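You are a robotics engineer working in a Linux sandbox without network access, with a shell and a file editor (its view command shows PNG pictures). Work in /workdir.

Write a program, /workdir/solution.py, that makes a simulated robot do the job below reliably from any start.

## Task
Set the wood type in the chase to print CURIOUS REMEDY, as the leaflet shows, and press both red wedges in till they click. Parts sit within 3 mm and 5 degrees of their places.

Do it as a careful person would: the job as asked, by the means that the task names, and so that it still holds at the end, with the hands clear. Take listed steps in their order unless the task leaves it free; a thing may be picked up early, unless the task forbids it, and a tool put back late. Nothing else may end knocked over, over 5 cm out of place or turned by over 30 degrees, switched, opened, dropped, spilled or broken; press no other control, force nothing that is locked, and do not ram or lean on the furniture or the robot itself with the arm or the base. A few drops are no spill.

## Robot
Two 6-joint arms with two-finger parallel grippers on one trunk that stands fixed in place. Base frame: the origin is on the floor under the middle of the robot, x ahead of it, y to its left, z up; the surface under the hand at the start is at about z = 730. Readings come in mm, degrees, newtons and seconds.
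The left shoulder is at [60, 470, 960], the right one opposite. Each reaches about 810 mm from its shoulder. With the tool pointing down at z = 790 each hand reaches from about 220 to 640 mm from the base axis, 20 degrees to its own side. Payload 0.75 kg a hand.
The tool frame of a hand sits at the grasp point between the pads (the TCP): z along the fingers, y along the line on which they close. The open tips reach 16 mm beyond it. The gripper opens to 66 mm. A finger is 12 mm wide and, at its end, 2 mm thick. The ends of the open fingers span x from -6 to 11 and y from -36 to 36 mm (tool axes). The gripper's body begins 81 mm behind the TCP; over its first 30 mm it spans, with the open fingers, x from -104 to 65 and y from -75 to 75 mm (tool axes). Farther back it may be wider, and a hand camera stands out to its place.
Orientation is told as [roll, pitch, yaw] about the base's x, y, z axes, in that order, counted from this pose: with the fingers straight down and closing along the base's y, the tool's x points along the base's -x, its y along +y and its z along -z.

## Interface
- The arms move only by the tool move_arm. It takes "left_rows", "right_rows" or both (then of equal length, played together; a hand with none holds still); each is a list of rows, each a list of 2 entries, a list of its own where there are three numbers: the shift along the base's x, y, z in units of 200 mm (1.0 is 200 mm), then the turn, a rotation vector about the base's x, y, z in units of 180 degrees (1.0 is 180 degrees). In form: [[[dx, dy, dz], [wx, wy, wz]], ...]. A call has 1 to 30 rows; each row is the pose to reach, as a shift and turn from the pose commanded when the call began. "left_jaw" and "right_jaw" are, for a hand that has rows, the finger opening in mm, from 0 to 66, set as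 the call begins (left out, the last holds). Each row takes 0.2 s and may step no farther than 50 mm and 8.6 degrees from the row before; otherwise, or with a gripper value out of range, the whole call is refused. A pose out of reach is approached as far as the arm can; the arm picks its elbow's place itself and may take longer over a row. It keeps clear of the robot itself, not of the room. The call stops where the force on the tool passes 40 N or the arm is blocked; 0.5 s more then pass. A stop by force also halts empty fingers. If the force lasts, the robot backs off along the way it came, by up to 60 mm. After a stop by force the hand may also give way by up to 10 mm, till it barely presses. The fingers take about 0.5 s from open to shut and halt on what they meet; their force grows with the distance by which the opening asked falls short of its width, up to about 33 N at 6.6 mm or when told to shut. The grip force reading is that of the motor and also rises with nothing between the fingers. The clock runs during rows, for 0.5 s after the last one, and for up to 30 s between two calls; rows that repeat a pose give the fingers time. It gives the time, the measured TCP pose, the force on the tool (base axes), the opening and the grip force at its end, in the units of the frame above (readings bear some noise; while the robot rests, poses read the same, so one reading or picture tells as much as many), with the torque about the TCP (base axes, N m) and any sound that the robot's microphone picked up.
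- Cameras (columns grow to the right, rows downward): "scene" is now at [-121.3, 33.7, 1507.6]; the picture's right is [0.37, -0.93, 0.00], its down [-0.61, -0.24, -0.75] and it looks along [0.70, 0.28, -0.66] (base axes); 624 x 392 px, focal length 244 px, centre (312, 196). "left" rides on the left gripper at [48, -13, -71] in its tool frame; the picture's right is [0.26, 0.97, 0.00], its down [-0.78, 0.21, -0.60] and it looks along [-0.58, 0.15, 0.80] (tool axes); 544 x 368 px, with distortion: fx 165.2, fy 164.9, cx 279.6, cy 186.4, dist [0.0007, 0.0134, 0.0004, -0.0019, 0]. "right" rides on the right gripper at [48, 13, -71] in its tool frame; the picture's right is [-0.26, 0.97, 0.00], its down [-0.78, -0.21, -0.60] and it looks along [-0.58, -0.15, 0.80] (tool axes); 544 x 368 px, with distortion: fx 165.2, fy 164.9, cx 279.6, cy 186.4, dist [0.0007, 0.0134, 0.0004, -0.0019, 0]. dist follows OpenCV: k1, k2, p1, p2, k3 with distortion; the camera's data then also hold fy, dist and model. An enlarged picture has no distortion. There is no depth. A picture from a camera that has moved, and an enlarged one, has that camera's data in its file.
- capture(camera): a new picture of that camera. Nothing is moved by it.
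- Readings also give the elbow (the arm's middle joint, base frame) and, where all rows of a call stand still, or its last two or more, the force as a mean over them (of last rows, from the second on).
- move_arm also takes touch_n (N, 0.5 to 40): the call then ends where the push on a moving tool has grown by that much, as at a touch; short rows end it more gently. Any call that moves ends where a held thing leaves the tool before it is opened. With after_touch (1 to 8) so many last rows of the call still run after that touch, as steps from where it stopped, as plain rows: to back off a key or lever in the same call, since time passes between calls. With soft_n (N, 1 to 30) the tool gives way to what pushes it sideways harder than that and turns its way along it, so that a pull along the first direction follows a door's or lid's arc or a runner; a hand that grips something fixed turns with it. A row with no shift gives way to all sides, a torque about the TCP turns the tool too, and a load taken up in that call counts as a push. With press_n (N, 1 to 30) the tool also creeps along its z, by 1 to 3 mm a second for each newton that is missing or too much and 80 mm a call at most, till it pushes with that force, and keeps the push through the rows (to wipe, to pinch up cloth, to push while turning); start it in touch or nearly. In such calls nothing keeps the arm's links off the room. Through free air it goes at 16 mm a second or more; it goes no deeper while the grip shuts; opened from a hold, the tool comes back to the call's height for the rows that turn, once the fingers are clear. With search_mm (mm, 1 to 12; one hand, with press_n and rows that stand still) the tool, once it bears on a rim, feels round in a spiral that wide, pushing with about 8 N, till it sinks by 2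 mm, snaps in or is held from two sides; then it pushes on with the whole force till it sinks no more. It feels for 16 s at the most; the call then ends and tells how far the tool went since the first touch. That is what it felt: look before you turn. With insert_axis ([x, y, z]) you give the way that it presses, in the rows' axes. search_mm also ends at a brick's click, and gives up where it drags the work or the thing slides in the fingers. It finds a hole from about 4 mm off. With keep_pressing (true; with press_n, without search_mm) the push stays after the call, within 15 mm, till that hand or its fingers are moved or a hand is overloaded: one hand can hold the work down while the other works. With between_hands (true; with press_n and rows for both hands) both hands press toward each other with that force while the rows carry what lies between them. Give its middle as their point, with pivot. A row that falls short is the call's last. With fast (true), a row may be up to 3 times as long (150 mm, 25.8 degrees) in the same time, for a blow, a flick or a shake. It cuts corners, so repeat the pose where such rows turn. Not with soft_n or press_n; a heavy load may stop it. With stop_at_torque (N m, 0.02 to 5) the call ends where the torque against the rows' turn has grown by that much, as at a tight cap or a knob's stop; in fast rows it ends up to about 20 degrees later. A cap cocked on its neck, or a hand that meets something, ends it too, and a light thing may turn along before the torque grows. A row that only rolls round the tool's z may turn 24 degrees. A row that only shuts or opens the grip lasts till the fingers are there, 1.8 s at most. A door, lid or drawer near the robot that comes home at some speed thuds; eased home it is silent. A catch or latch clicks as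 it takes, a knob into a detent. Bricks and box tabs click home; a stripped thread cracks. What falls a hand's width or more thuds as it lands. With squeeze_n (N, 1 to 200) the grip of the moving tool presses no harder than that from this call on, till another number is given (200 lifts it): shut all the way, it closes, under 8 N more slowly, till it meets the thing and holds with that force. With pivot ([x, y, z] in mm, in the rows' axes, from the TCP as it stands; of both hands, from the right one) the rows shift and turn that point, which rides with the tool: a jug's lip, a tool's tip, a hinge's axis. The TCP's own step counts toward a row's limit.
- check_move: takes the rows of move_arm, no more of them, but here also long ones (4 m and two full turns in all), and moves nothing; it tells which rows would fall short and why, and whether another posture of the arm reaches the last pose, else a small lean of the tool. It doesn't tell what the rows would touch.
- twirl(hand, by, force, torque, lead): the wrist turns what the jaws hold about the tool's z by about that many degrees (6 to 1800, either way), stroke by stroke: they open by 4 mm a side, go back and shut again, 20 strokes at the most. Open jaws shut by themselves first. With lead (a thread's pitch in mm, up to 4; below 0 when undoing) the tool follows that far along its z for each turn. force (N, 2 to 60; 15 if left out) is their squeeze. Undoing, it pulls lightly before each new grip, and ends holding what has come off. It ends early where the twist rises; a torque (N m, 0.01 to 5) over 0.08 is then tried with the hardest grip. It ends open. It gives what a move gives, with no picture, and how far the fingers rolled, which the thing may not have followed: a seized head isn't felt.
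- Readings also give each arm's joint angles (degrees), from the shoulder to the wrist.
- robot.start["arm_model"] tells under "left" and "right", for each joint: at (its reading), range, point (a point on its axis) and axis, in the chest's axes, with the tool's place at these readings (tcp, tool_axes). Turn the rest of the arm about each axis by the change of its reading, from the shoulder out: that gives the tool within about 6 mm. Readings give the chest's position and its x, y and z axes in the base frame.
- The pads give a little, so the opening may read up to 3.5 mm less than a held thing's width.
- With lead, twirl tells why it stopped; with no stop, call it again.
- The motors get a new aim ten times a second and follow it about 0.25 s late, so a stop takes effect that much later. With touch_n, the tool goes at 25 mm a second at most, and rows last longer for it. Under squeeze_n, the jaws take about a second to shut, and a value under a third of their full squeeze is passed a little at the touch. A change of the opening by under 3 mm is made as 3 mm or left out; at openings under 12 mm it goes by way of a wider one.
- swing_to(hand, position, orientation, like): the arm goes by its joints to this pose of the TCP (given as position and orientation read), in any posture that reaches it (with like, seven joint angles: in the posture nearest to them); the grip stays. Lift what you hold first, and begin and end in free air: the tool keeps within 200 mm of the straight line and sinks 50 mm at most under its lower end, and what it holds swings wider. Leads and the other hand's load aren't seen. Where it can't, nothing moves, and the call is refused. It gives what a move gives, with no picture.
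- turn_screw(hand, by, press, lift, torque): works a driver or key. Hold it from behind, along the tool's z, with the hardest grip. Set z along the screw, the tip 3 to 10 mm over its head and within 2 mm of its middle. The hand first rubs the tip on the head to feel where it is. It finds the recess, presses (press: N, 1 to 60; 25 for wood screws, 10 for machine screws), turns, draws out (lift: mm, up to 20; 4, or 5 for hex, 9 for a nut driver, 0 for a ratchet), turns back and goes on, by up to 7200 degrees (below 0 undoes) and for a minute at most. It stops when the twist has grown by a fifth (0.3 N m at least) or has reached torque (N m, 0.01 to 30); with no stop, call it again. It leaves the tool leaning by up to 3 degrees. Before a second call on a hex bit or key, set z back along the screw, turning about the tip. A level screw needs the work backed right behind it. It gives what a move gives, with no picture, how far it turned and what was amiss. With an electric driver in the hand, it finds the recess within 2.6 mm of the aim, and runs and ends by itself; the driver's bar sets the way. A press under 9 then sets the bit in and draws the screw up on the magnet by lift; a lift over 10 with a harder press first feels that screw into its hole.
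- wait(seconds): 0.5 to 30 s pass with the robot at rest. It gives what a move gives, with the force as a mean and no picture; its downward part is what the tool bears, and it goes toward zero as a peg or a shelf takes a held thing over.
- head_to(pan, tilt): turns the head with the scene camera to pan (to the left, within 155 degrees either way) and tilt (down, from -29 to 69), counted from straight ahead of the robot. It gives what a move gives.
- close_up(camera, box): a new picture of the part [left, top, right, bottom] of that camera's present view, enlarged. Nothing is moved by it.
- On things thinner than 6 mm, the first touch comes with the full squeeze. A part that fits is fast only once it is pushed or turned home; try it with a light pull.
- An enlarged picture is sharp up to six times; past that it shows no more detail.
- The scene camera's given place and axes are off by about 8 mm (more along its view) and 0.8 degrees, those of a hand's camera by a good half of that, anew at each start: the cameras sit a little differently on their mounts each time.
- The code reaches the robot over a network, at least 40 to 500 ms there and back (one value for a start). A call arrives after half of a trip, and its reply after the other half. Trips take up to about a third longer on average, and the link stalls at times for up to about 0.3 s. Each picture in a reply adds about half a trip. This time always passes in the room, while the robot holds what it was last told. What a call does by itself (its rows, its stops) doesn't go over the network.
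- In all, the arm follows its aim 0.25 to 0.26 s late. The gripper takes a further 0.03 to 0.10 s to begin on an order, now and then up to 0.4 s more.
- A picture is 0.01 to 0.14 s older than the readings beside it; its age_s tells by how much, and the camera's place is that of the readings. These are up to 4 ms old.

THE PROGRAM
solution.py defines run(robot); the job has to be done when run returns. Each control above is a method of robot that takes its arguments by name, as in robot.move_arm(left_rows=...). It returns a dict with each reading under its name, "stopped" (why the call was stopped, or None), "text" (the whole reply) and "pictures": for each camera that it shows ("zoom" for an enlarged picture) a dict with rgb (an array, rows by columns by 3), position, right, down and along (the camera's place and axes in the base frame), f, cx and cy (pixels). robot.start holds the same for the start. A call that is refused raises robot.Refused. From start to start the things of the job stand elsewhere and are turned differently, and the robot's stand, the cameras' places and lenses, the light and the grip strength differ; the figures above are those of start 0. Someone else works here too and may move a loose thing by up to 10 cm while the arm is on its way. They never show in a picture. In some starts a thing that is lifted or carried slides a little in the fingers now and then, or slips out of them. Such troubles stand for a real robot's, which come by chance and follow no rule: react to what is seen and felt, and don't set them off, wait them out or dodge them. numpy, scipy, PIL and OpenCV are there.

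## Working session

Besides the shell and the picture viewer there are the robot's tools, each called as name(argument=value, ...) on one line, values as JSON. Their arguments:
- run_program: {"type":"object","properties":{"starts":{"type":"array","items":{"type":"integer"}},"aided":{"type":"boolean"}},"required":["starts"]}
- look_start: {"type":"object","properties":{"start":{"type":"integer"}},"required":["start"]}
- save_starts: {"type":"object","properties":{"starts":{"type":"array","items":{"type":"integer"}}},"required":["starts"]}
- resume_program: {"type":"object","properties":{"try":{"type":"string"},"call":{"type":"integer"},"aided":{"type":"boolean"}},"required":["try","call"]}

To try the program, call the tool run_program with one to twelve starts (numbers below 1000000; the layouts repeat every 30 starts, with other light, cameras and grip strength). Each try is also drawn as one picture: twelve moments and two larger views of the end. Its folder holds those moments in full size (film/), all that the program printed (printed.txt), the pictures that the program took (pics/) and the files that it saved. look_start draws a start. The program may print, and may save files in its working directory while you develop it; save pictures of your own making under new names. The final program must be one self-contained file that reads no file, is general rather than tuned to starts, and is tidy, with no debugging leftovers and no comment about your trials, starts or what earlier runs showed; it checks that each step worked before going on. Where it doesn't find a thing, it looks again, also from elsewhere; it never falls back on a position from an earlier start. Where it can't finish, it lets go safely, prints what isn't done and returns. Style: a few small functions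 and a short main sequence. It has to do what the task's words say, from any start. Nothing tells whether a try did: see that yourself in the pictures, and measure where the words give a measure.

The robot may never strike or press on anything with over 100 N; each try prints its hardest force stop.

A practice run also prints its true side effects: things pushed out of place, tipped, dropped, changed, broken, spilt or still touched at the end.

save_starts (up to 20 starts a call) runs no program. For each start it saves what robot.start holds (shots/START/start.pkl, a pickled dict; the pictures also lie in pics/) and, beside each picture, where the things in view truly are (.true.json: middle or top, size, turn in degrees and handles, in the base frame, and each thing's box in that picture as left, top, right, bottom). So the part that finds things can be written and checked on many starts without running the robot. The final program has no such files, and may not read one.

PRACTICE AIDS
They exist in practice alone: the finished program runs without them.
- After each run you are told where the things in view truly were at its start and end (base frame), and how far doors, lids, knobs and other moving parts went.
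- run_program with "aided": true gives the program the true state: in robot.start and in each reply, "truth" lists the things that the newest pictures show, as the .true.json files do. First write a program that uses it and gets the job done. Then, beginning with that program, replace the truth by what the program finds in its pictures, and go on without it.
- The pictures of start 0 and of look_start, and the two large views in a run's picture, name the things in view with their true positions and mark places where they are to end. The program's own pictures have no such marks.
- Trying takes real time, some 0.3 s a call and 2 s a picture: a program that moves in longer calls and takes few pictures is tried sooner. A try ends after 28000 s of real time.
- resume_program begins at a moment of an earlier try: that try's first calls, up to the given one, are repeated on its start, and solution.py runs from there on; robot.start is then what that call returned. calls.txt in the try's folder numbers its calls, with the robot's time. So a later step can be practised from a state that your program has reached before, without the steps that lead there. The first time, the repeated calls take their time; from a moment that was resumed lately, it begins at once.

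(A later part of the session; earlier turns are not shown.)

View /tmp/m.png

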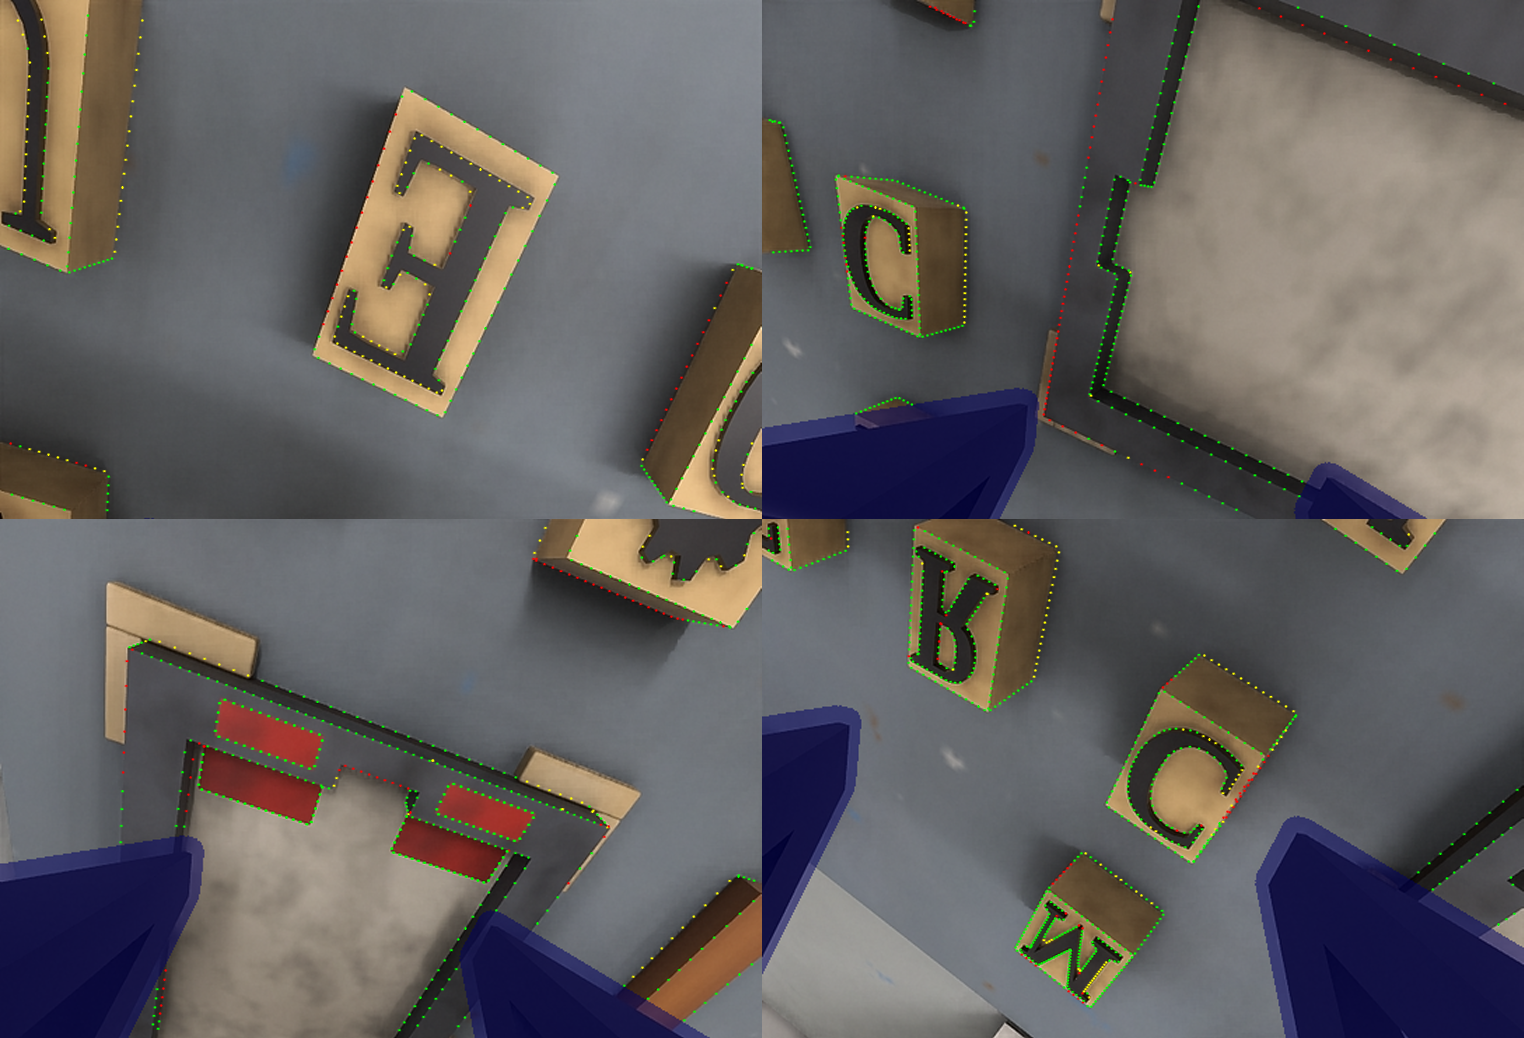

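```bash
cd /workdir; cat build.sh; cat src/10_head.py src/20_vision.py
```

```text
#!/bin/sh
cd /workdir && if [ "$1" = final ]; then cat src/[0-8]*.py > solution.py; else cat src/[0-9]*.py > solution.py; fi && python3 -m py_compile solution.py && rm -rf __pycache__
"""Sets CURIOUS REMEDY in wood type in the chase and locks both rows with the red wedges.

The parts are found by matching their known shapes with the pictures. Every picture from a hand
also corrects the model of that arm. Lengths are in mm and poses are 4 x 4 matrices.
"""
import itertools
from collections import namedtuple

import cv2
import numpy as np
from numpy.linalg import inv, norm
from scipy.linalg import block_diag
from scipy.ndimage import gaussian_filter1d
from scipy.spatial import ConvexHull
from scipy.spatial.transform import Rotation

# ---------------------------------------------------------------- the forme and its parts

# The leaflet's rows, each set from the right wall: the far one (+1), then the near one (-1).
ROWS = {1: ["star", *"CURIOUS"], -1: [*"REMEDY", "cog"]}

# Each sort's width, and the outlines of its face in tenths of a mm (x runs up the letter).
SORTS = {
    "star": (20, """80,1 29,23 -1,81 -27,26 -80,-1 -28,-24 1,-80 25,-26"""),
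    "cog": (32, """134,-11 132,-1 103,16 102,32 120,55 111,76 77,71 62,85 64,117 46,126 23,104 9,103
        -3,108 -17,132 -38,128 -42,97 -59,86 -93,96 -106,82 -91,54 -98,35 -131,25 -134,3 -105,-13
        -99,-29 -120,-56 -112,-75 -100,-79 -79,-73 -60,-88 -63,-118 -45,-128 -25,-112 0,-106 18,-133
        40,-127 43,-102 56,-89 65,-86 94,-97 107,-81 93,-55 98,-40 128,-28 | 41,12 39,-17 17,-38
        -14,-38 -33,-23 -39,-11 -38,9 -22,29 -2,40 23,35"""),
    "C": (26, """140,-24 143,53 129,103 64,104 65,92 105,84 118,63 123,21 117,-3 90,-33 53,-49
        20,-54 -57,-48 -88,-36 -106,-22 -118,-5 -124,16 -123,52 -104,87 -60,93 -58,106 -129,106
        -144,51 -139,-25 -115,-69 -93,-88 -67,-101 -33,-110 26,-110 81,-95 109,-77 121,-63"""),
    "D": (26, """131,57 102,88 47,108 -30,109 -97,92 -128,65 -144,25 -144,-108 -131,-107 -120,-81
        117,-80 124,-83 131,-107 142,-108 144,12 | 122,-12 118,-24 98,-31 -83,-32 -121,-24 -124,10
        -116,29 -88,48 -34,57 29,57 66,51 92,40 116,17"""),
    "E": (24, """144,85 73,85 75,72 111,69 120,64 121,-6 109,-22 29,-22 24,-15 15,-16 12,35 41,42
        44,54 9,58 -41,55 -39,42 -9,34 -13,-12 -30,-21 -107,-21 -105,-16 -123,-11 -120,76 -67,87
        -67,98 -143,96 -144,-98 -131,-96 -127,-78 -120,-72 121,-71 131,-97 142,-98"""),
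    "I": (14, """144,49 131,49 123,25 -118,22 -127,27 -132,48 -142,48 -144,-48 -131,-48 -123,-24
        -41,-22 120,-24 127,-31 131,-49 143,-49"""),
    "M": (32, """143,136 125,135 120,110 -105,109 -125,118 -130,136 -144,138 -144,40 -129,40 -118,65
        41,63 50,56 13,38 -144,-11 -144,-20 44,-81 43,-89 11,-96 -115,-95 -122,-91 -129,-70 -144,-68
        -144,-139 -130,-138 -123,-118 -106,-113 96,-114 117,-118 128,-138 142,-138 143,-62 -41,-1
        141,59"""),
    "O": (26, """145,11 133,54 118,74 98,89 43,107 -30,108 -82,96 -119,71 -140,34 -144,-15 -130,-58
        -100,-88 -39,-109 37,-110 88,-96 124,-69 138,-44 | 127,8 122,-24 109,-39 80,-53 42,-59
        -37,-59 -81,-51 -103,-41 -117,-28 -123,0 -118,19 -82,50 -29,59 48,58 81,52 108,39
        118,29"""),
    "R": (26, """144,-109 143,13 134,41 120,58 90,72 45,73 10,62 -13,35 -121,85 -130,107 -143,108
        -143,45 -19,-14 -21,-37 -120,-38 -130,-12 -143,-12 -143,-107 -130,-107 -125,-92 -108,-85
        95,-84 123,-89 132,-109 | 124,2 120,-38 6,-38 2,-33 5,7 31,24 90,28 112,20"""),
    "S": (26, """134,88 70,87 71,70 101,62 112,53 124,19 124,-9 112,-35 100,-47 74,-55 50,-35 21,50
        9,75 -5,90 -31,106 -51,110 -83,108 -103,100 -128,74 -143,32 -143,-49 -130,-108 -58,-108
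        -58,-90 -98,-78 -112,-62 -123,-35 -125,13 -121,32 -107,50 -82,59 -65,59 -46,45 -32,19 -4,-62
        17,-89 55,-107 88,-105 115,-91 135,-60 143,-20 142,41"""),
    "U": (26, """144,108 133,109 127,90 121,86 -66,84 -112,69 -136,43 -144,18 -143,-18 -132,-47
        -106,-73 -79,-83 -54,-87 107,-86 123,-90 132,-110 143,-110 143,-9 131,-11 126,-33 120,-36
        -62,-36 -86,-30 -103,-19 -114,-2 -116,16 -99,46 -64,67 112,68 126,58 131,39 144,39"""),
    "Y": (26, """144,109 133,109 127,93 110,81 -30,26 -121,27 -130,59 -143,60 -144,-53 -130,-54
        -110,-22 -32,-22 93,-76 115,-81 130,-108 143,-109 144,-3 133,-3 127,-25 117,-28 35,4 23,14
        43,30 105,51 124,53 131,39 144,41"""),
}
SYMMETRIC = {"star", "cog", "I", "O", "bar", "wedge"}  # the same after half a turn
BODY, RELIEF = 21.2, 1.8  # heights of a block and of the face on it
INNER_X, INNER_Y, WALL, FLOOR, RIM = 46.75, 103.85, 14.05, 5.9, 15.85  # the chase
ROW_X = 28.4  # from the middle of the chase to the middle of a row
TABLE = 730.0

BOARD, IRON, STONE = (108, 118, 132), (72, 72, 80), (170, 162, 150)
WOOD, BROWN, RED = (205, 165, 110), (150, 92, 52), (150, 45, 42)
INK, BLACK = (48, 46, 50), (35, 35, 35)


class Mishap(Exception):
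    """A step did not work out."""


# ---------------------------------------------------------------- poses and shapes

def pose(position=(0, 0, 0), rotation=np.eye(3)):
    T = np.eye(4)
    T[:3, :3], T[:3, 3] = rotation, position
    return T


def turn(x=0, y=0, z=0):
    """The pose turned by this rotation vector, in degrees."""
    return pose(rotation=Rotation.from_rotvec([x, y, z], degrees=True).as_matrix())


def shift(x=0, y=0, z=0):
    return pose((x, y, z))


def apply(T, points):
    return np.asarray(points) @ T[:3, :3].T + T[:3, 3]


def nudge(T, step):
    """T shifted by step[:3] and turned about its own origin by step[3:] / 100 rad."""
    return pose(T[:3, 3] + step[:3], Rotation.from_rotvec(step[3:] / 100).as_matrix() @ T[:3, :3])


def between(A, B):
    """The nudge that takes A to B."""
    spin = Rotation.from_matrix(B[:3, :3] @ A[:3, :3].T).as_rotvec()
    return np.r_[B[:3, 3] - A[:3, 3], 100 * spin]


def box(xs, ys, zs):
    return np.array(list(itertools.product(xs, ys, zs)), float)


class Shape:
    """Coloured convex solids, perhaps with a raised face, and points along all their edges."""

    def __init__(self, solids, face=""):
        self.solids, edges = [], []
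        for corners, colour in solids:
            planes = np.unique(ConvexHull(corners).equations.round(5) + 0.0, axis=0)
            touches = abs(corners @ planes[:, :3].T + planes[:, 3]) < 0.01
            edges += [(corners[i], corners[j], False)
                      for i, j in itertools.combinations(range(len(corners)), 2)
                      if (touches[i] & touches[j]).sum() > 1]
            self.solids.append((planes, np.array(colour, float)))
        self.loops = [np.array([[*p.split(","), 10 * BODY] for p in loop.split()], float) / 10
                      for loop in face.split("|") if loop]
        edges += [(a, b, True) for loop in self.loops for a, b in zip(loop, np.roll(loop, -1, 0))]
        rows = []
        for a, b, inked in edges:
            length = norm(b - a)
            count = int(length / 1.5 + 0.3 if inked else min(length / 2, np.sqrt(10 * length)))
            rows += [np.r_[a + (b - a) * (i + 0.5) / count, (b - a) / length, inked]
                     for i in range(count)]
        rows = np.array(rows)
        self.points, self.tangents, self.inked = rows[:, :3], rows[:, 3:6], rows[:, 6] > 0
        self.corners = np.vstack([corners for corners, _ in solids])
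        self.size = np.ptp(self.corners, axis=0)
        self.radius = norm(self.size) / 2


def chase_shape():
    x, y = INNER_X + WALL, INNER_Y + WALL
    solids = [(box((-x, x), (-y, y), (0, FLOOR - 0.1)), IRON),
              (box((1 - x, x - 1), (1 - y, y - 1), (FLOOR - 1, FLOOR)), STONE)]
    for s in (-1, 1):
        solids += [(box((s * INNER_X, s * x), (-y, y), (FLOOR, RIM)), IRON),
                   (box((-10.35, 10.35), (s * (INNER_Y + 6.4), s * y), (FLOOR, RIM)), IRON),
                   (box((s * 10.35, s * INNER_X), (INNER_Y, y), (FLOOR, RIM)), IRON),
                   (box((s * 10.35, s * INNER_X), (-INNER_Y, -y), (FLOOR, RIM)), IRON),
                   (box((s * 12.4, s * 44.4), (88.6, 103.1), (FLOOR, FLOOR + 0.05)), RED),
                   (box((s * 16.3, s * 40.5), (106.8, 114.9), (RIM, RIM + 0.05)), RED)]
    return Shape(solids)


SHAPES = {name: Shape([(box((-18, 18), (-width / 2, width / 2), (0, BODY)), WOOD)], face)
          for name, (width, face) in SORTS.items()}
SHAPES["bar"] = Shape([(box((-10, 10), (-109.9, 109.9), (0, 11.6)), BROWN)])
SHAPES["wedge"] = Shape([(np.vstack([box((-17.65, 17.65), (-4.7, 4.7), (0,)),
                                     box((-17.65, 17.65), (-8, 8), (7.75, 20.7))]), RED)])
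SHAPES["chase"] = chase_shape()


# ---------------------------------------------------------------- seeing

# How far a thing may lie from where it is thought to be, as a nudge.
FIXED = np.full(6, 0.01)
KNOWN = np.array([0.7, 0.7, 0.02, 0.02, 0.02, 2])
FLAT = np.array([5, 5, 0.02, 0.02, 0.02, 15])
LOOSE = np.array([5, 5, 5, 15, 15, 15])
HUE_FIRST = np.eye(3) - 0.65 / 3  # plays down brightness, which shadows change


class Thing:
    """A shape at a pose. A fit tells how many edge points show and what share of them agrees."""

    def __init__(self, name, T, slack=KNOWN, shape=None):
        self.name, self.T, self.slack, self.shape = name, T, slack, shape or SHAPES[name]
        self.shown = self.agrees = 0

    @property
    def middle(self):
        return apply(self.T, (0, 0, self.shape.size[2] / 2))

    @property
    def convincing(self):
        return self.shown > 20 and self.agrees > (0.66 if self.shape.loops else 0.5)


class View:
    """A picture without distortion and its camera's pose T, whose covariance a fit narrows."""

    def __init__(self, image, f, centre, T):
        self.image, self.f, self.centre, self.T = image, f, np.array(centre), T
        self.covariance = self.fitted = np.diag(FIXED ** 2)
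        self.hidden = np.zeros(image.shape[:2], np.uint8)

    def project(self, points):
        local = (points - self.T[:3, 3]) @ self.T[:3, :3]
        return self.centre + self.f * local[..., :2] / np.maximum(local[..., 2:], 1e-3)

    def rays(self, pixels):
        rays = np.c_[(pixels - self.centre) / self.f, np.ones(len(pixels))] @ self.T[:3, :3].T
        return rays / norm(rays, axis=1, keepdims=True)

    def pixels(self):
        return np.indices(self.hidden.shape)[::-1].reshape(2, -1).T

    def shows(self, points):
        """Which of the points lie in the picture, and not behind a finger."""
        pixels = self.project(points)
        inside = ((pixels > 4) & (pixels < np.subtract(self.hidden.shape[::-1], 5))).all(1)
        inside[inside] = self.hidden[tuple(pixels[inside].astype(int).T[::-1])] == 0
        return inside

    def cover(self, mask, points, margin):
        outline = cv2.convexHull(self.project(points).clip(-3e4, 3e4).astype(np.int32))
        cv2.fillConvexPoly(mask, outline, 1)
        cv2.polylines(mask, [outline], True, 1, int(2 * margin))

    def overhead(self, centre, span, grain):
        """The picture as if the camera looked straight down, at grain mm a pixel about centre."""
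        half = int(span / grain)
        top = View(np.zeros((2 * half + 1, 2 * half + 1)), (self.T[2, 3] - centre[2]) / grain,
                   (0, 0), pose(self.T[:3, 3], np.diag([1, -1, -1])))
        top.centre = half - top.project(centre)
        source = self.project(self.T[:3, 3] + top.rays(top.pixels())).astype(np.float32)
        blur = 0.3 * grain * self.f / norm(centre - self.T[:3, 3])
        top.image = cv2.remap(cv2.GaussianBlur(self.image, (0, 0), blur),
                              source.reshape(*top.hidden.shape, 2), None, cv2.INTER_LINEAR,
                              borderValue=BOARD)
        return top


def view_of(picture):
    rgb, f, centre = picture["rgb"], picture["f"], np.array([picture["cx"], picture["cy"]])
    if "dist" in picture:
        lens = [np.array([[f, 0, centre[0]], [0, fy, centre[1]], [0, 0, 1]])
                for fy in (picture["fy"], f)]
        rgb = cv2.undistort(rgb, lens[0], np.array(picture["dist"]), None, lens[1])
    axes = np.transpose([picture["right"], picture["down"], picture["along"]])
    return View(rgb.astype(np.float32), f, centre - 0.5,
                pose(picture["position"], Rotation.from_matrix(axes).as_matrix()))


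def cast(things, eye, rays):
    """For each ray, the distance to the first thing that it meets and the colour there."""
    depth, colours = np.full(len(rays), 1e5), np.tile(np.array(BOARD, float), (len(rays), 1))
    for thing in things:
        miss = norm(np.cross(rays, thing.middle - eye), axis=1)
        near = np.flatnonzero(miss < thing.shape.radius + 1)
        origin, local = apply(inv(thing.T), eye), rays[near] @ thing.T[:3, :3]
        for planes, colour in thing.shape.solids if len(near) else ():
            slope = planes[:, :3] @ local.T + 1e-9
            reach = -(planes[:, :3] @ origin + planes[:, 3])[:, None] / slope
            entries = np.where(slope < 0, reach, -1e5)
            entry, leave = entries.max(0), np.where(slope > 0, reach, 1e5).min(0)
            hit = (0 < entry) & (entry < leave) & (entry < depth[near])
            upward = (planes[:, :3] @ thing.T[2, :3])[entries[:, hit].argmax(0)]
            depth[near[hit]] = entry[hit]
            colours[near[hit]] = np.outer(0.55 + 0.45 * upward.clip(-0.3, 1), colour)
    return depth, colours


def visible_edges(view, things, others=()):
    """Edge points that should show: owner, own place, normal in the picture, colours beside."""
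    eye, parts = view.T[:3, 3], []
    for k, thing in enumerate(things):
        own, tangents, inked = thing.shape.points.copy(), thing.shape.tangents, thing.shape.inked
        turned_away = np.cross(tangents, apply(inv(thing.T), eye) - own)[:, 2] > 0
        own[inked & turned_away, 2] += RELIEF
        parts.append((np.full(len(own), k), own, apply(thing.T, own),
                      tangents @ thing.T[:3, :3].T, inked))
    columns = [np.concatenate(column) for column in zip(*parts)]
    owner, own, points, tangents, inked = [c[view.shows(columns[2])] for c in columns]
    pixels = view.project(points)
    normals = (view.project(points + 0.1 * tangents) - pixels)[:, ::-1] * (-1, 1)
    normals /= norm(normals, axis=1, keepdims=True) + 1e-9
    rays = view.rays(np.vstack([pixels, pixels - 1.5 * normals, pixels + 1.5 * normals]))
    depth, colours = cast([*things, *others], eye, rays)
    _, before, after = colours.reshape(3, -1, 3)
    before[inked] = INK
    clear = depth[:len(points)] > norm(points - eye, axis=1) - 0.5
    clear &= (norm(np.log(after / before), axis=1) > 0.3) & (norm(after - before, axis=1) > 25)
    return [c[clear] for c in (owner, own, pixels, normals, before, after)]


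def find_edges(view, pixels, normals, before, after, reach):
    """How far along each normal the expected change of colour lies, and whether there is one."""
    steps = np.arange(-reach - 3, reach + 3.1, 0.5)
    lines = pixels[:, None] + steps[:, None] * normals[:, None]
    aside = normals[:, None, ::-1] * (-1, 1)
    profile = sum(cv2.remap(view.image, (lines + k * aside).astype(np.float32), None,
                            cv2.INTER_LINEAR, borderMode=cv2.BORDER_REPLICATE)
                  for k in (-1, 0, 1)) / 3
    contrast = (after - before) @ HUE_FIRST @ HUE_FIRST
    slope = gaussian_filter1d((profile * contrast[:, None]).sum(2), 1.6, order=1)
    left, mid, right = slope[:, 4:-6], slope[:, 5:-5], slope[:, 6:-4]
    change = np.log((profile[:, 9:-1] + 8) / (profile[:, 1:-9] + 8)) @ HUE_FIRST
    wanted = np.log((after + 8) / (before + 8))[:, None] @ HUE_FIRST
    size = norm(wanted, axis=2)
    along = (change * wanted).sum(2) / size
    peak = (mid > left) & (mid >= right) & (mid > 0)
    peak &= along > np.maximum(0.25 * size, 0.75 * norm(change, axis=2))
    score = peak * np.minimum(along / size, 1) * np.exp(-0.5 * (steps[5:-5] / reach) ** 2)
    best = np.arange(len(pixels)), score.argmax(1)
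    fine = 0.25 * (left - right)[best] / np.minimum((left - 2 * mid + right)[best], -1e-6)
    found = score[best] > 0
    return np.where(found, steps[5:-5][best[1]] + fine, 0), found


def fit(view, things, reaches, others=()):
    """Moves the camera and the things, within their slack, till their edges match the picture.

    The others only stand in the way. Returns the share of the edge points that agree.
    """
    movers = [view, *things]
    for thing in things:
        thing.shown = thing.agrees = 0
    starts, step = [mover.T for mover in movers], np.zeros(6 * len(movers))
    prior = block_diag(inv(view.covariance), *[np.diag(t.slack ** -2.0) for t in things])
    for reach in reaches:
        owner, own, pixels, normals, before, after = visible_edges(view, things, others)
        if len(owner) < 10:
            return 0.0
        offsets, found = find_edges(view, pixels, normals, before, after, reach)
        targets = pixels + offsets[:, None] * normals
        for scale in np.maximum(0.5, reach * np.array([0.3, 0.22, 0.17, 0.13])):
            frames = np.array([thing.T for thing in things])[owner]
            levers = np.einsum("nij,nj->ni", frames[:, :3, :3], own)
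            sights = levers + frames[:, :3, 3] - view.T[:3, 3]
            errors = ((targets - view.project(sights + view.T[:3, 3])) * normals).sum(1)
            local = sights @ view.T[:3, :3]
            pull = np.c_[normals, -(normals * local[:, :2]).sum(1) / local[:, 2]]
            pull = view.f / local[:, 2:] * pull @ view.T[:3, :3].T
            slopes = np.zeros((len(owner), len(movers), 6))
            slopes[:, 0] = -np.c_[pull, np.cross(sights, pull) / 100]
            slopes[np.arange(len(owner)), owner + 1] = np.c_[pull, np.cross(levers, pull) / 100]
            slopes = slopes.reshape(len(owner), -1)
            weighted = slopes.T * (found / (8 * (scale ** 2 + errors ** 2)))
            normal = weighted @ slopes + prior
            step += np.linalg.solve(normal, weighted @ errors - prior @ step)
            for mover, start, part in zip(movers, starts, step.reshape(-1, 6)):
                mover.T = nudge(start, part)
    view.fitted = inv(normal)[:6, :6]
    agree = found & (abs(errors) < np.maximum(0.7, 0.25 * view.f / local[:, 2]))
    outline = np.ptp(after / before, axis=1) > 0.001  # not just a change of shade
    for k, thing in enumerate(things):
        thing.shown = (outline & (owner == k)).sum()
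        thing.agrees = (agree & outline & (owner == k)).sum() / max(thing.shown, 1)
    return (agree & outline).sum() / max(outline.sum(), 1)


def template(view, thing):
    """The thing and a narrow margin as the view would show them, less their mean colour."""
    depth, colours = cast([thing], view.T[:3, 3], view.rays(view.pixels()))
    image = colours.reshape(*view.hidden.shape, 3).astype(np.float32)
    if thing.shape.loops and apply(inv(thing.T), view.T[:3, 3])[2] > BODY:
        face = [(16 * view.project(apply(thing.T @ shift(z=RELIEF / 2), loop))).astype(np.int32)
                for loop in thing.shape.loops]
        cv2.fillPoly(image, face, INK, cv2.LINE_8, 4)
    mask = cv2.dilate((depth < 1e5).reshape(view.hidden.shape).astype(np.uint8), np.ones((5, 5)))
    image = cv2.GaussianBlur(image, (0, 0), 0.6)
    return (image - image[mask > 0].mean(0)) * mask[..., None]


def best_guess(view, name, place, span):
    """The score and the pose at which the named thing looks most like the picture near place."""
    shape = SHAPES[name]
    grain, centre = max(1.25, shape.radius / 40), place + (0, 0, shape.size[2] / 2)
    whole = view.overhead(centre, shape.radius + 3 + span, grain)
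    frame = view.overhead(centre, shape.radius + 3, grain)
    guesses = []
    for yaw in np.arange(0, 180 if name in SYMMETRIC else 360, 140 * grain / shape.radius):
        T = pose(place) @ turn(z=yaw)
        scores = cv2.matchTemplate(whole.image, template(frame, Thing(name, T)),
                                   cv2.TM_CCOEFF_NORMED)
        _, score, _, spot = cv2.minMaxLoc(scores)
        x, y = grain * (np.array(spot) - len(scores) // 2)
        guesses.append((score, name, shift(x, -y) @ T))
    return max(guesses, key=lambda guess: guess[0])


def identify(view, names, place, span, others):
    """The one of the named things that stands near place, or None."""
    guesses = sorted((best_guess(view, name, place, span) for name in names),
                     key=lambda guess: -guess[0])
    tried = []
    for _, name, T in guesses[:3]:
        for flip in (0,) if name in SYMMETRIC else (0, 180):
            thing = Thing(name, T @ turn(z=flip), FLAT)
            if view.shows(apply(thing.T, thing.shape.corners)).all():
                fit(view, [thing], (6, 4, 3, 2, 2), others)
                tried.append(thing)
    best = max(tried, key=lambda thing: thing.agrees, default=None)
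    return best if best and best.convincing else None


def warm_spots(view, known, height):
    """Place and half extent of each patch of wood or red that no known thing accounts for."""
    red, _, blue = cv2.split(cv2.GaussianBlur(view.image, (0, 0), 1))
    warm = ((red - blue > 0.17 * (red + blue)) & (red > 45)).astype(np.uint8)
    covered = view.hidden.copy()
    for thing in known:
        view.cover(covered, apply(thing.T, thing.shape.corners), 2)
    warm = cv2.morphologyEx(warm & ~covered, cv2.MORPH_CLOSE, np.ones((7, 7)))
    warm = cv2.morphologyEx(warm, cv2.MORPH_OPEN, np.ones((9, 9)))
    spots = []
    for outline in cv2.findContours(warm, cv2.RETR_EXTERNAL, cv2.CHAIN_APPROX_NONE)[0]:
        rays = view.rays(outline[:, 0])
        if rays[:, 2].max() < -0.3:
            points = view.T[:3, 3] + rays * (height - view.T[2, 3]) / rays[:, 2:]
            spots.append(((points.min(0) + points.max(0)) / 2, np.ptp(points, axis=0).max() / 2))
    return [(place, span) for place, span in spots if 16 < span < 160]
```

```bash
cd /workdir; cat src/30_arm.py src/40_bench.py
```

```text
# ---------------------------------------------------------------- the arms

DOWN = turn(y=180)  # the tool with its fingers straight down
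TIP = shift(4.7, 0, 15.8)  # the point between the ends of the fingers, from the TCP
SPAN = 605.9  # from shoulder to wrist with the elbow straight
HAND = 215.6  # from wrist to finger ends
STIFFNESS = np.array([1.5, 3.0, 3.0, 0.3, 0.5, 0.2])  # of the joints, N m a degree
NEAR = [120, 10, 440, 226]  # the part of a hand's picture that shows the work


def finger(gap, side, body=False):
    """Corners of a finger's end or, generously, of its body; the origin is between the ends."""
    sections = ([(-26, 17, 5, 25, -53), (-35, 22, 6, 30, -68)] if body else
                [(-5, 5, -0.1, 1.6, 0), (-23.4, 14.8, 4.9, 24.7, -51.6)])
    return np.vstack([box((x0, x1), side * (gap / 2 + np.array([y0, y1])), (z,))
                      for x0, x1, y0, y1, z in sections])


class Arm:
    """One arm: its model, the errors of that model, and moves that allow for its soft joints."""

    def __init__(self, robot, side):
        self.robot, self.side = robot, side
        start, used = robot.start, [0, 1, 3, 4, 5, 6]
        model = start["arm_model"][side]
        chest = pose(start["chest position"], np.transpose(start["chest axes"]))
        self.points = apply(chest, model["point"])[used]
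        axes = np.array(model["axis"])[used] @ chest[:3, :3].T
        self.axes = axes / norm(axes, axis=1, keepdims=True)
        self.limits = (np.array(model["range"])[used] + (0.5, -0.5)).T
        self.q = self.zero = np.array(model["at"])[used]
        axes = Rotation.from_matrix(np.transpose(model["tool_axes"])).as_matrix()
        self.rest = chest @ pose(model["tcp"], axes)
        self.read(start)
        self.told_mount = inv(self.forward(self.q)[0]) @ view_of(start["pictures"][side]).T
        self.mount = inv(TIP) @ self.told_mount
        # Errors of the arm's foot (a nudge), of its joints (degrees) and of its hand (a nudge).
        self.errors = np.zeros(18)
        self.covariance = np.diag(np.repeat([15, 2, 2, 2, 1.5, 1], 3) ** 2.0)
        self.aim, self.bias, self.parked = None, np.zeros(6), False
        self.held = self.grip = None

    def forward(self, q):
        """The TCP's pose as read at joint angles q, and its nudge for a degree of each joint."""
        T, axes, points = np.eye(4), [], []
        spins = Rotation.from_rotvec(self.axes * (q - self.zero)[:, None], degrees=True)
        for axis, point, spin in zip(self.axes, self.points, spins.as_matrix()):
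            axes.append(T[:3, :3] @ axis)
            points.append(apply(T, point))
            T = T @ pose(point - spin @ point, spin)
        T = T @ self.rest
        return T, np.radians(np.c_[np.cross(axes, T[:3, 3] - points), 100 * np.array(axes)].T)

    def inverse(self, T, q):
        """The joint angles near q at which the TCP reads T, or None."""
        for _ in range(60):
            now, slopes = self.forward(q)
            error = between(now, T)
            if norm(error) < 0.002:
                return np.r_[q[:5], (q[5] + 180) % 360 - 180]
            step = np.linalg.solve(slopes.T @ slopes + 0.001 * np.eye(6), slopes.T @ error)
            q = q + step / max(1, abs(step).max() / 25)
            q[2] = max(q[2], 15)
        return None

    def frames(self, errors):
        shoulder = pose(self.points[1])
        return nudge(shoulder, errors[:6]) @ inv(shoulder), TIP @ nudge(np.eye(4), errors[12:])

    def tips(self, q, errors=None):
        """Where the finger ends truly are at joint readings q."""
        errors = self.errors if errors is None else errors
        foot, hand = self.frames(errors)
        return foot @ self.forward(q + errors[6:12])[0] @ hand

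    def solve(self, T):
        """The joint readings that put the finger ends at T, or None."""
        foot, hand = self.frames(self.errors)
        T = inv(foot) @ T @ inv(hand)
        bearings = [np.arctan2(*(p - self.points[0])[1::-1]) for p in (T[:3, 3], self.points[4])]
        waist = self.zero[0] + self.axes[0, 2] * np.degrees(bearings[0] - bearings[1])
        seed = np.array([waist, 30, 80, 0, 70, 0])
        spin = Rotation.from_matrix(self.forward(seed)[0][:3, :3].T @ T[:3, :3]).as_quat()
        seed[5] = np.degrees(2 * np.arctan2(spin[2], spin[3])) * self.axes[5] @ self.rest[:3, 2]
        q = self.inverse(T, seed)
        if q is None:
            return None
        q = q - self.errors[6:12]
        within = (q > self.limits[0]).all() and (q < self.limits[1]).all()
        return q if within and q[2] > 24 and q[4] > 12 else None

    @property
    def T(self):
        return self.tips(self.q)

    def read(self, reply):
        angles = Rotation.from_euler("xyz", reply[f"{self.side}_orientation"], degrees=True)
        told = pose(reply[f"{self.side}_position"], angles.as_matrix()) @ DOWN
        joints = np.delete(reply[f"{self.side}_joint angles"], 2)
        q = self.inverse(told, joints)
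        self.q, self.gap = joints if q is None else q, reply[f"{self.side}_finger_gap"]
        self.said = reply["text"]

    def swing(self, T):
        """Goes through free air to the pose T as read. The robot's aim is known from then on."""
        angles = Rotation.from_matrix((T @ DOWN)[:3, :3]).as_euler("xyz", degrees=True)
        reply = self.robot.swing_to(hand=self.side, position=T[:3, 3].tolist(),
                                    orientation=angles.tolist())
        self.read(reply)
        self.aim = None if reply["stopped"] else self.inverse(T, self.q)

    def lead(self, q, way, force):
        """How far the aim must lie beyond q against weight, friction and a force on the tool."""
        T, slopes = self.forward(q)
        sag = norm((T[:3, 3] - self.points[1])[:2]) / 420
        friction = np.array([0.17, 0.3 + 0.47 * sag, 0.22, 0.14, 0.18, 0.14])
        wrench = np.r_[force, np.cross(T[:3, :3] @ TIP[:3, 3], force) / 100]
        torques = np.degrees(wrench @ slopes) / 1000
        return self.bias + friction * way - (0, sag, 0.33, 0, 0, 0) + torques / STIFFNESS

    def send(self, aims, jaw=None):
        """Plays these joint aims, with more between them where a step is too long for a row."""
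        rows = [self.aim]
        for aim in np.clip(aims, *self.limits):
            step = between(self.forward(rows[-1])[0], self.forward(aim)[0])
            count = int(max(norm(step[:3]) / 45, norm(step[3:]) / 13.5)) + 1
            rows += list(np.linspace(rows[-1], aim, count + 1)[1:])
        for first in range(1, len(rows), 22):
            start, part = self.forward(self.aim)[0], rows[first:first + 22]
            steps = [between(start, self.forward(aim)[0]) for aim in part]
            order = {f"{self.side}_rows": [[(step[:3] / 200).tolist(),
                                            (step[3:] / 100 / np.pi).tolist()] for step in steps]}
            if jaw is not None:
                order[f"{self.side}_jaw"] = float(np.clip(jaw, 0, 66))
            reply = self.robot.move_arm(**order)
            self.read(reply)
            self.aim, self.parked = part[-1], False
            if reply["stopped"]:
                self.aim = None
                raise Mishap(f"the {self.side} arm was stopped: {reply['stopped']}")

    def move(self, T, pace=25, force=(0, 0, 0), jaw=None):
        """Takes the finger ends to T, by about pace mm a row and no lower than either end."""
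        goal, last, aims = self.solve(T), self.q, []
        if goal is None:
            raise Mishap(f"the {self.side} arm cannot reach {T[:3, 3].round()}")
        lowest = min(T[2, 3], self.T[2, 3])
        count = int(max(norm(between(self.T, T)[:3]) / pace, abs(goal - last).max() / 5)) + 2
        for share in np.sin(np.linspace(0, np.pi / 2, count + 1)[1:]) ** 2:
            q = self.q + share * (goal - self.q)
            q[1] -= max(0, lowest - self.tips(q)[2, 3]) / -self.forward(q)[1][2, 1]
            way = np.clip((q - last) * count ** 2 / 0.3, -1, 1)
            aims.append(q + self.lead(q, way, share * np.array(force)))
            last = q
        self.send(aims, jaw)

    def settle(self, T, within):
        """Corrects the pose in free air till it is within so many mm of T, or nearly."""
        goal = self.solve(T)
        for attempt in range(6):
            error = between(self.T, T)
            if max(norm(error[:3]), 0.7 * norm(error[3:])) < within * (1 + 0.15 * attempt):
                return
            self.bias = np.clip(self.bias + 0.35 * (goal - self.q), -0.5, 0.5)
            way = np.clip((goal - self.q) / 0.12, -1, 1)
            self.send([goal + self.lead(goal, way, (0, 0, 0))])

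    def relax(self, jaw=None, rows=1):
        """Stays where it is and stops pushing."""
        self.send([self.q + self.lead(self.q, 0, (0, 0, 0))] * rows, jaw)

    def snap(self, part):
        """An enlarged picture from the hand, with the fingers marked as in the way."""
        view = view_of(self.robot.close_up(camera=self.side, box=part)["pictures"]["zoom"])
        q = self.inverse(view.T @ inv(self.told_mount), self.q)
        self.q = self.q if q is None else q
        view.T = self.T @ self.mount
        for side, body in itertools.product((-1, 1), (False, True)):
            view.cover(view.hidden, apply(self.T, finger(self.gap, side, body)), 3)
        return view

    def find_fingers(self):
        """Measures where the camera sits from how the ends of the open fingers appear."""
        view = self.snap([170, 100, 390, 249])
        view.hidden[:], view.covariance = 0, np.diag(np.repeat([5, 0.5], 3) ** 2)
        fingers = Shape([(finger(self.gap, side), BLACK) for side in (-1, 1)])
        fits = []
        for offset in [(0, 0, 0), *box((-4, 4), (-4, 4), (-4, 4))]:
            view.T = shift(*offset) @ self.mount
            share = fit(view, [Thing("fingers", np.eye(4), FIXED, fingers)], (40, 25, 15, 8, 4, 2))
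            fits.append((share, view.T))
        share, mount = max(fits, key=lambda pair: pair[0])
        if share > 0.7:
            self.mount = mount
        return share

    def camera_slopes(self):
        here = self.T @ self.mount
        return np.transpose([between(here, self.tips(self.q, self.errors + step) @ self.mount)
                             for step in 0.01 * np.eye(18)]) / 0.01

    def learn(self, view):
        """Corrects the arm's model by a fitted view, as a Kalman filter does."""
        gain = self.covariance @ self.camera_slopes().T @ inv(view.covariance)
        for _ in range(3):
            self.errors = self.errors + gain @ between(self.T @ self.mount, view.T)
        self.covariance -= gain @ (view.covariance - view.fitted) @ gain.T
        self.covariance += np.diag(np.repeat([0.25, 0.03, 0.04, 0.08, 0.1, 0.05], 3) ** 2)


# ---------------------------------------------------------------- keeping track of the parts

ROUGH = np.array([2, 2, 0.02, 0.02, 0.02, 3])  # as the head camera alone knows a thing
ZONE = np.array([530.0, 0, TABLE + 10])  # the middle of the strip that the hands can reach


class Bench:
    """The robot and what it knows: the chase, the parts set in it and the loose ones."""

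    def __init__(self, robot):
        self.robot = robot
        self.arms = [Arm(robot, "left"), Arm(robot, "right")]
        self.chase = self.head = self.outline = None
        self.loose, self.set = [], []

    @property
    def level(self):
        return self.chase.T[2, 3]

    @property
    def things(self):
        return [self.chase, *self.set, *self.loose]

    def missing(self):
        names = ["bar", *ROWS[1], *ROWS[-1], "wedge", "wedge"]
        for thing in self.set + self.loose:
            names.remove(thing.name)
        return names

    def park(self, arm):
        """Takes a hand up and aside, clear of the work and of the head's view."""
        home = shift(290, 580 * np.sign(arm.points[1, 1]), 1000) @ DOWN
        if arm.aim is None:
            arm.swing(shift(z=max(0, 930 - arm.T[2, 3])) @ arm.forward(arm.q)[0])
        if not arm.parked:
            if arm.T[2, 3] < 860:
                arm.move(shift(z=50) @ arm.T)
            arm.move(home, pace=40)
        arm.parked = True

    def head_view(self, place, zoom=5):
        """An enlarged picture of that place from the head."""
        size = np.array(self.head.hidden.shape[::-1])
        middle = np.clip(self.head.project(place), size / zoom / 2, size - size / zoom / 2)
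        part = np.r_[middle - size / zoom / 2, middle + size / zoom / 2].round().astype(int)
        view = view_of(self.robot.close_up(camera="scene", box=part.tolist())["pictures"]["zoom"])
        view.T = self.head.T
        return view

    def find_chase(self):
        """Finds the chase, which from then on fixes the head's pose and the board's level."""
        for pan in (0, 30, -30):
            self.robot.head_to(pan=pan, tilt=45)
            self.head = view_of(self.robot.capture(camera="scene")["pictures"]["scene"])
            rough = best_guess(self.head, "chase", ZONE, 450)[2][:3, 3]
            view = self.head_view(rough)
            chase = Thing("chase", best_guess(view, "chase", rough, 15)[2],
                          np.array([10, 10, 4, 0.01, 0.01, 10]))
            view.covariance = np.diag(np.repeat([8, 1.4], 3) ** 2)
            if fit(view, [chase], (12, 8, 5, 3, 2, 2)) > 0.5:
                self.chase, self.head.T, chase.slack = chase, view.T, FIXED
                return
        raise Mishap("the chase was not found")

    def check(self, view, reaches):
        """Fits the known things to a view. Loose ones that are not where they were are dropped."""
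        things = self.things
        before = [thing.T for thing in things]
        share = fit(view, things, reaches)
        for thing, T in zip(things, before):
            if thing.shown < 25 or thing.agrees < 0.4 or share < 0.35:
                thing.T = T
        return share

    def add_strays(self, views):
        """Looks in the views for the parts that are missing, at the likeliest spots first."""
        spots = [(view, *spot) for view in views
                 for spot in warm_spots(view, self.set + self.loose, self.level + 12)]
        for view, place, span in sorted(spots, key=lambda s: min(abs(s[2] - 26), abs(s[2] - 110))):
            place[2] = self.level
            for _ in range(1 + int(span / 35)):
                names = set(self.missing())
                if span < 35 and any(norm((t.middle - place)[:2]) < 12 for t in self.loose):
                    break
                thing = (identify(view, names & {"bar"} if span > 70 else (), place, 40, self.things)
                         or identify(view, names - {"bar"}, place, span - 10, self.things))
                if not thing or any(norm(thing.middle - t.middle) < 12 for t in self.loose):
                    break
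                thing.slack = ROUGH
                self.loose.append(thing)

    def survey(self):
        """Checks with the head camera that the loose parts are in place, and finds the others."""
        for arm in self.arms:
            self.park(arm)
        views = [self.head_view(ZONE + (0, y, 0)) for y in range(-480, 481, 240)]
        for thing in list(self.loose):
            view = min(views, key=lambda v: norm(v.project(thing.middle) - v.pixels().mean(0)))
            trial = Thing(thing.name, thing.T, ROUGH)
            fit(view, [trial], (4, 3, 2), [t for t in self.things if t is not thing])
            if not trial.convincing:
                self.loose.remove(thing)
        self.add_strays(views)
        if self.outline is None:
            corners = np.vstack([apply(thing.T, thing.shape.corners) for thing in self.things])
            self.outline = ConvexHull(corners[:, :2]).equations

    def look(self, arm, wanted):
        """Takes a picture from the hand, and corrects by it the arm, the parts and the grip."""
        view = arm.snap(NEAR)
        slopes, guess = arm.camera_slopes(), view.T
        view.covariance = slopes @ arm.covariance @ slopes.T
        if arm.held:
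            arm.held.T = arm.T @ inv(arm.grip)
        spread = view.f * np.sqrt(view.covariance.diagonal().max()) / 100
        reaches = [r for r in (60, 45, 32, 24, 17) if r < 3 * spread] + [12, 8, 5, 3, 2, 2]
        draws = np.random.default_rng(0).multivariate_normal(np.zeros(6), view.covariance, 15)
        for draw in [np.zeros(6), *draws]:
            view.T = nudge(guess, draw)
            if self.check(view, reaches) > 0.35:
                break
        else:
            raise Mishap(f"the {arm.side} hand's picture does not fit")
        arm.learn(view)
        for thing in self.loose:
            if thing.agrees > 0.5 and thing.shown > 40 and thing.slack is ROUGH:
                thing.slack = KNOWN
        for thing in self.loose:
            if thing.agrees < 0.3 and thing.shown > 50 or thing is wanted and thing.agrees < 0.45:
                raise Mishap(f"the {thing.name} is not where it was")
        if arm.held:
            arm.grip = inv(arm.held.T) @ arm.T
```

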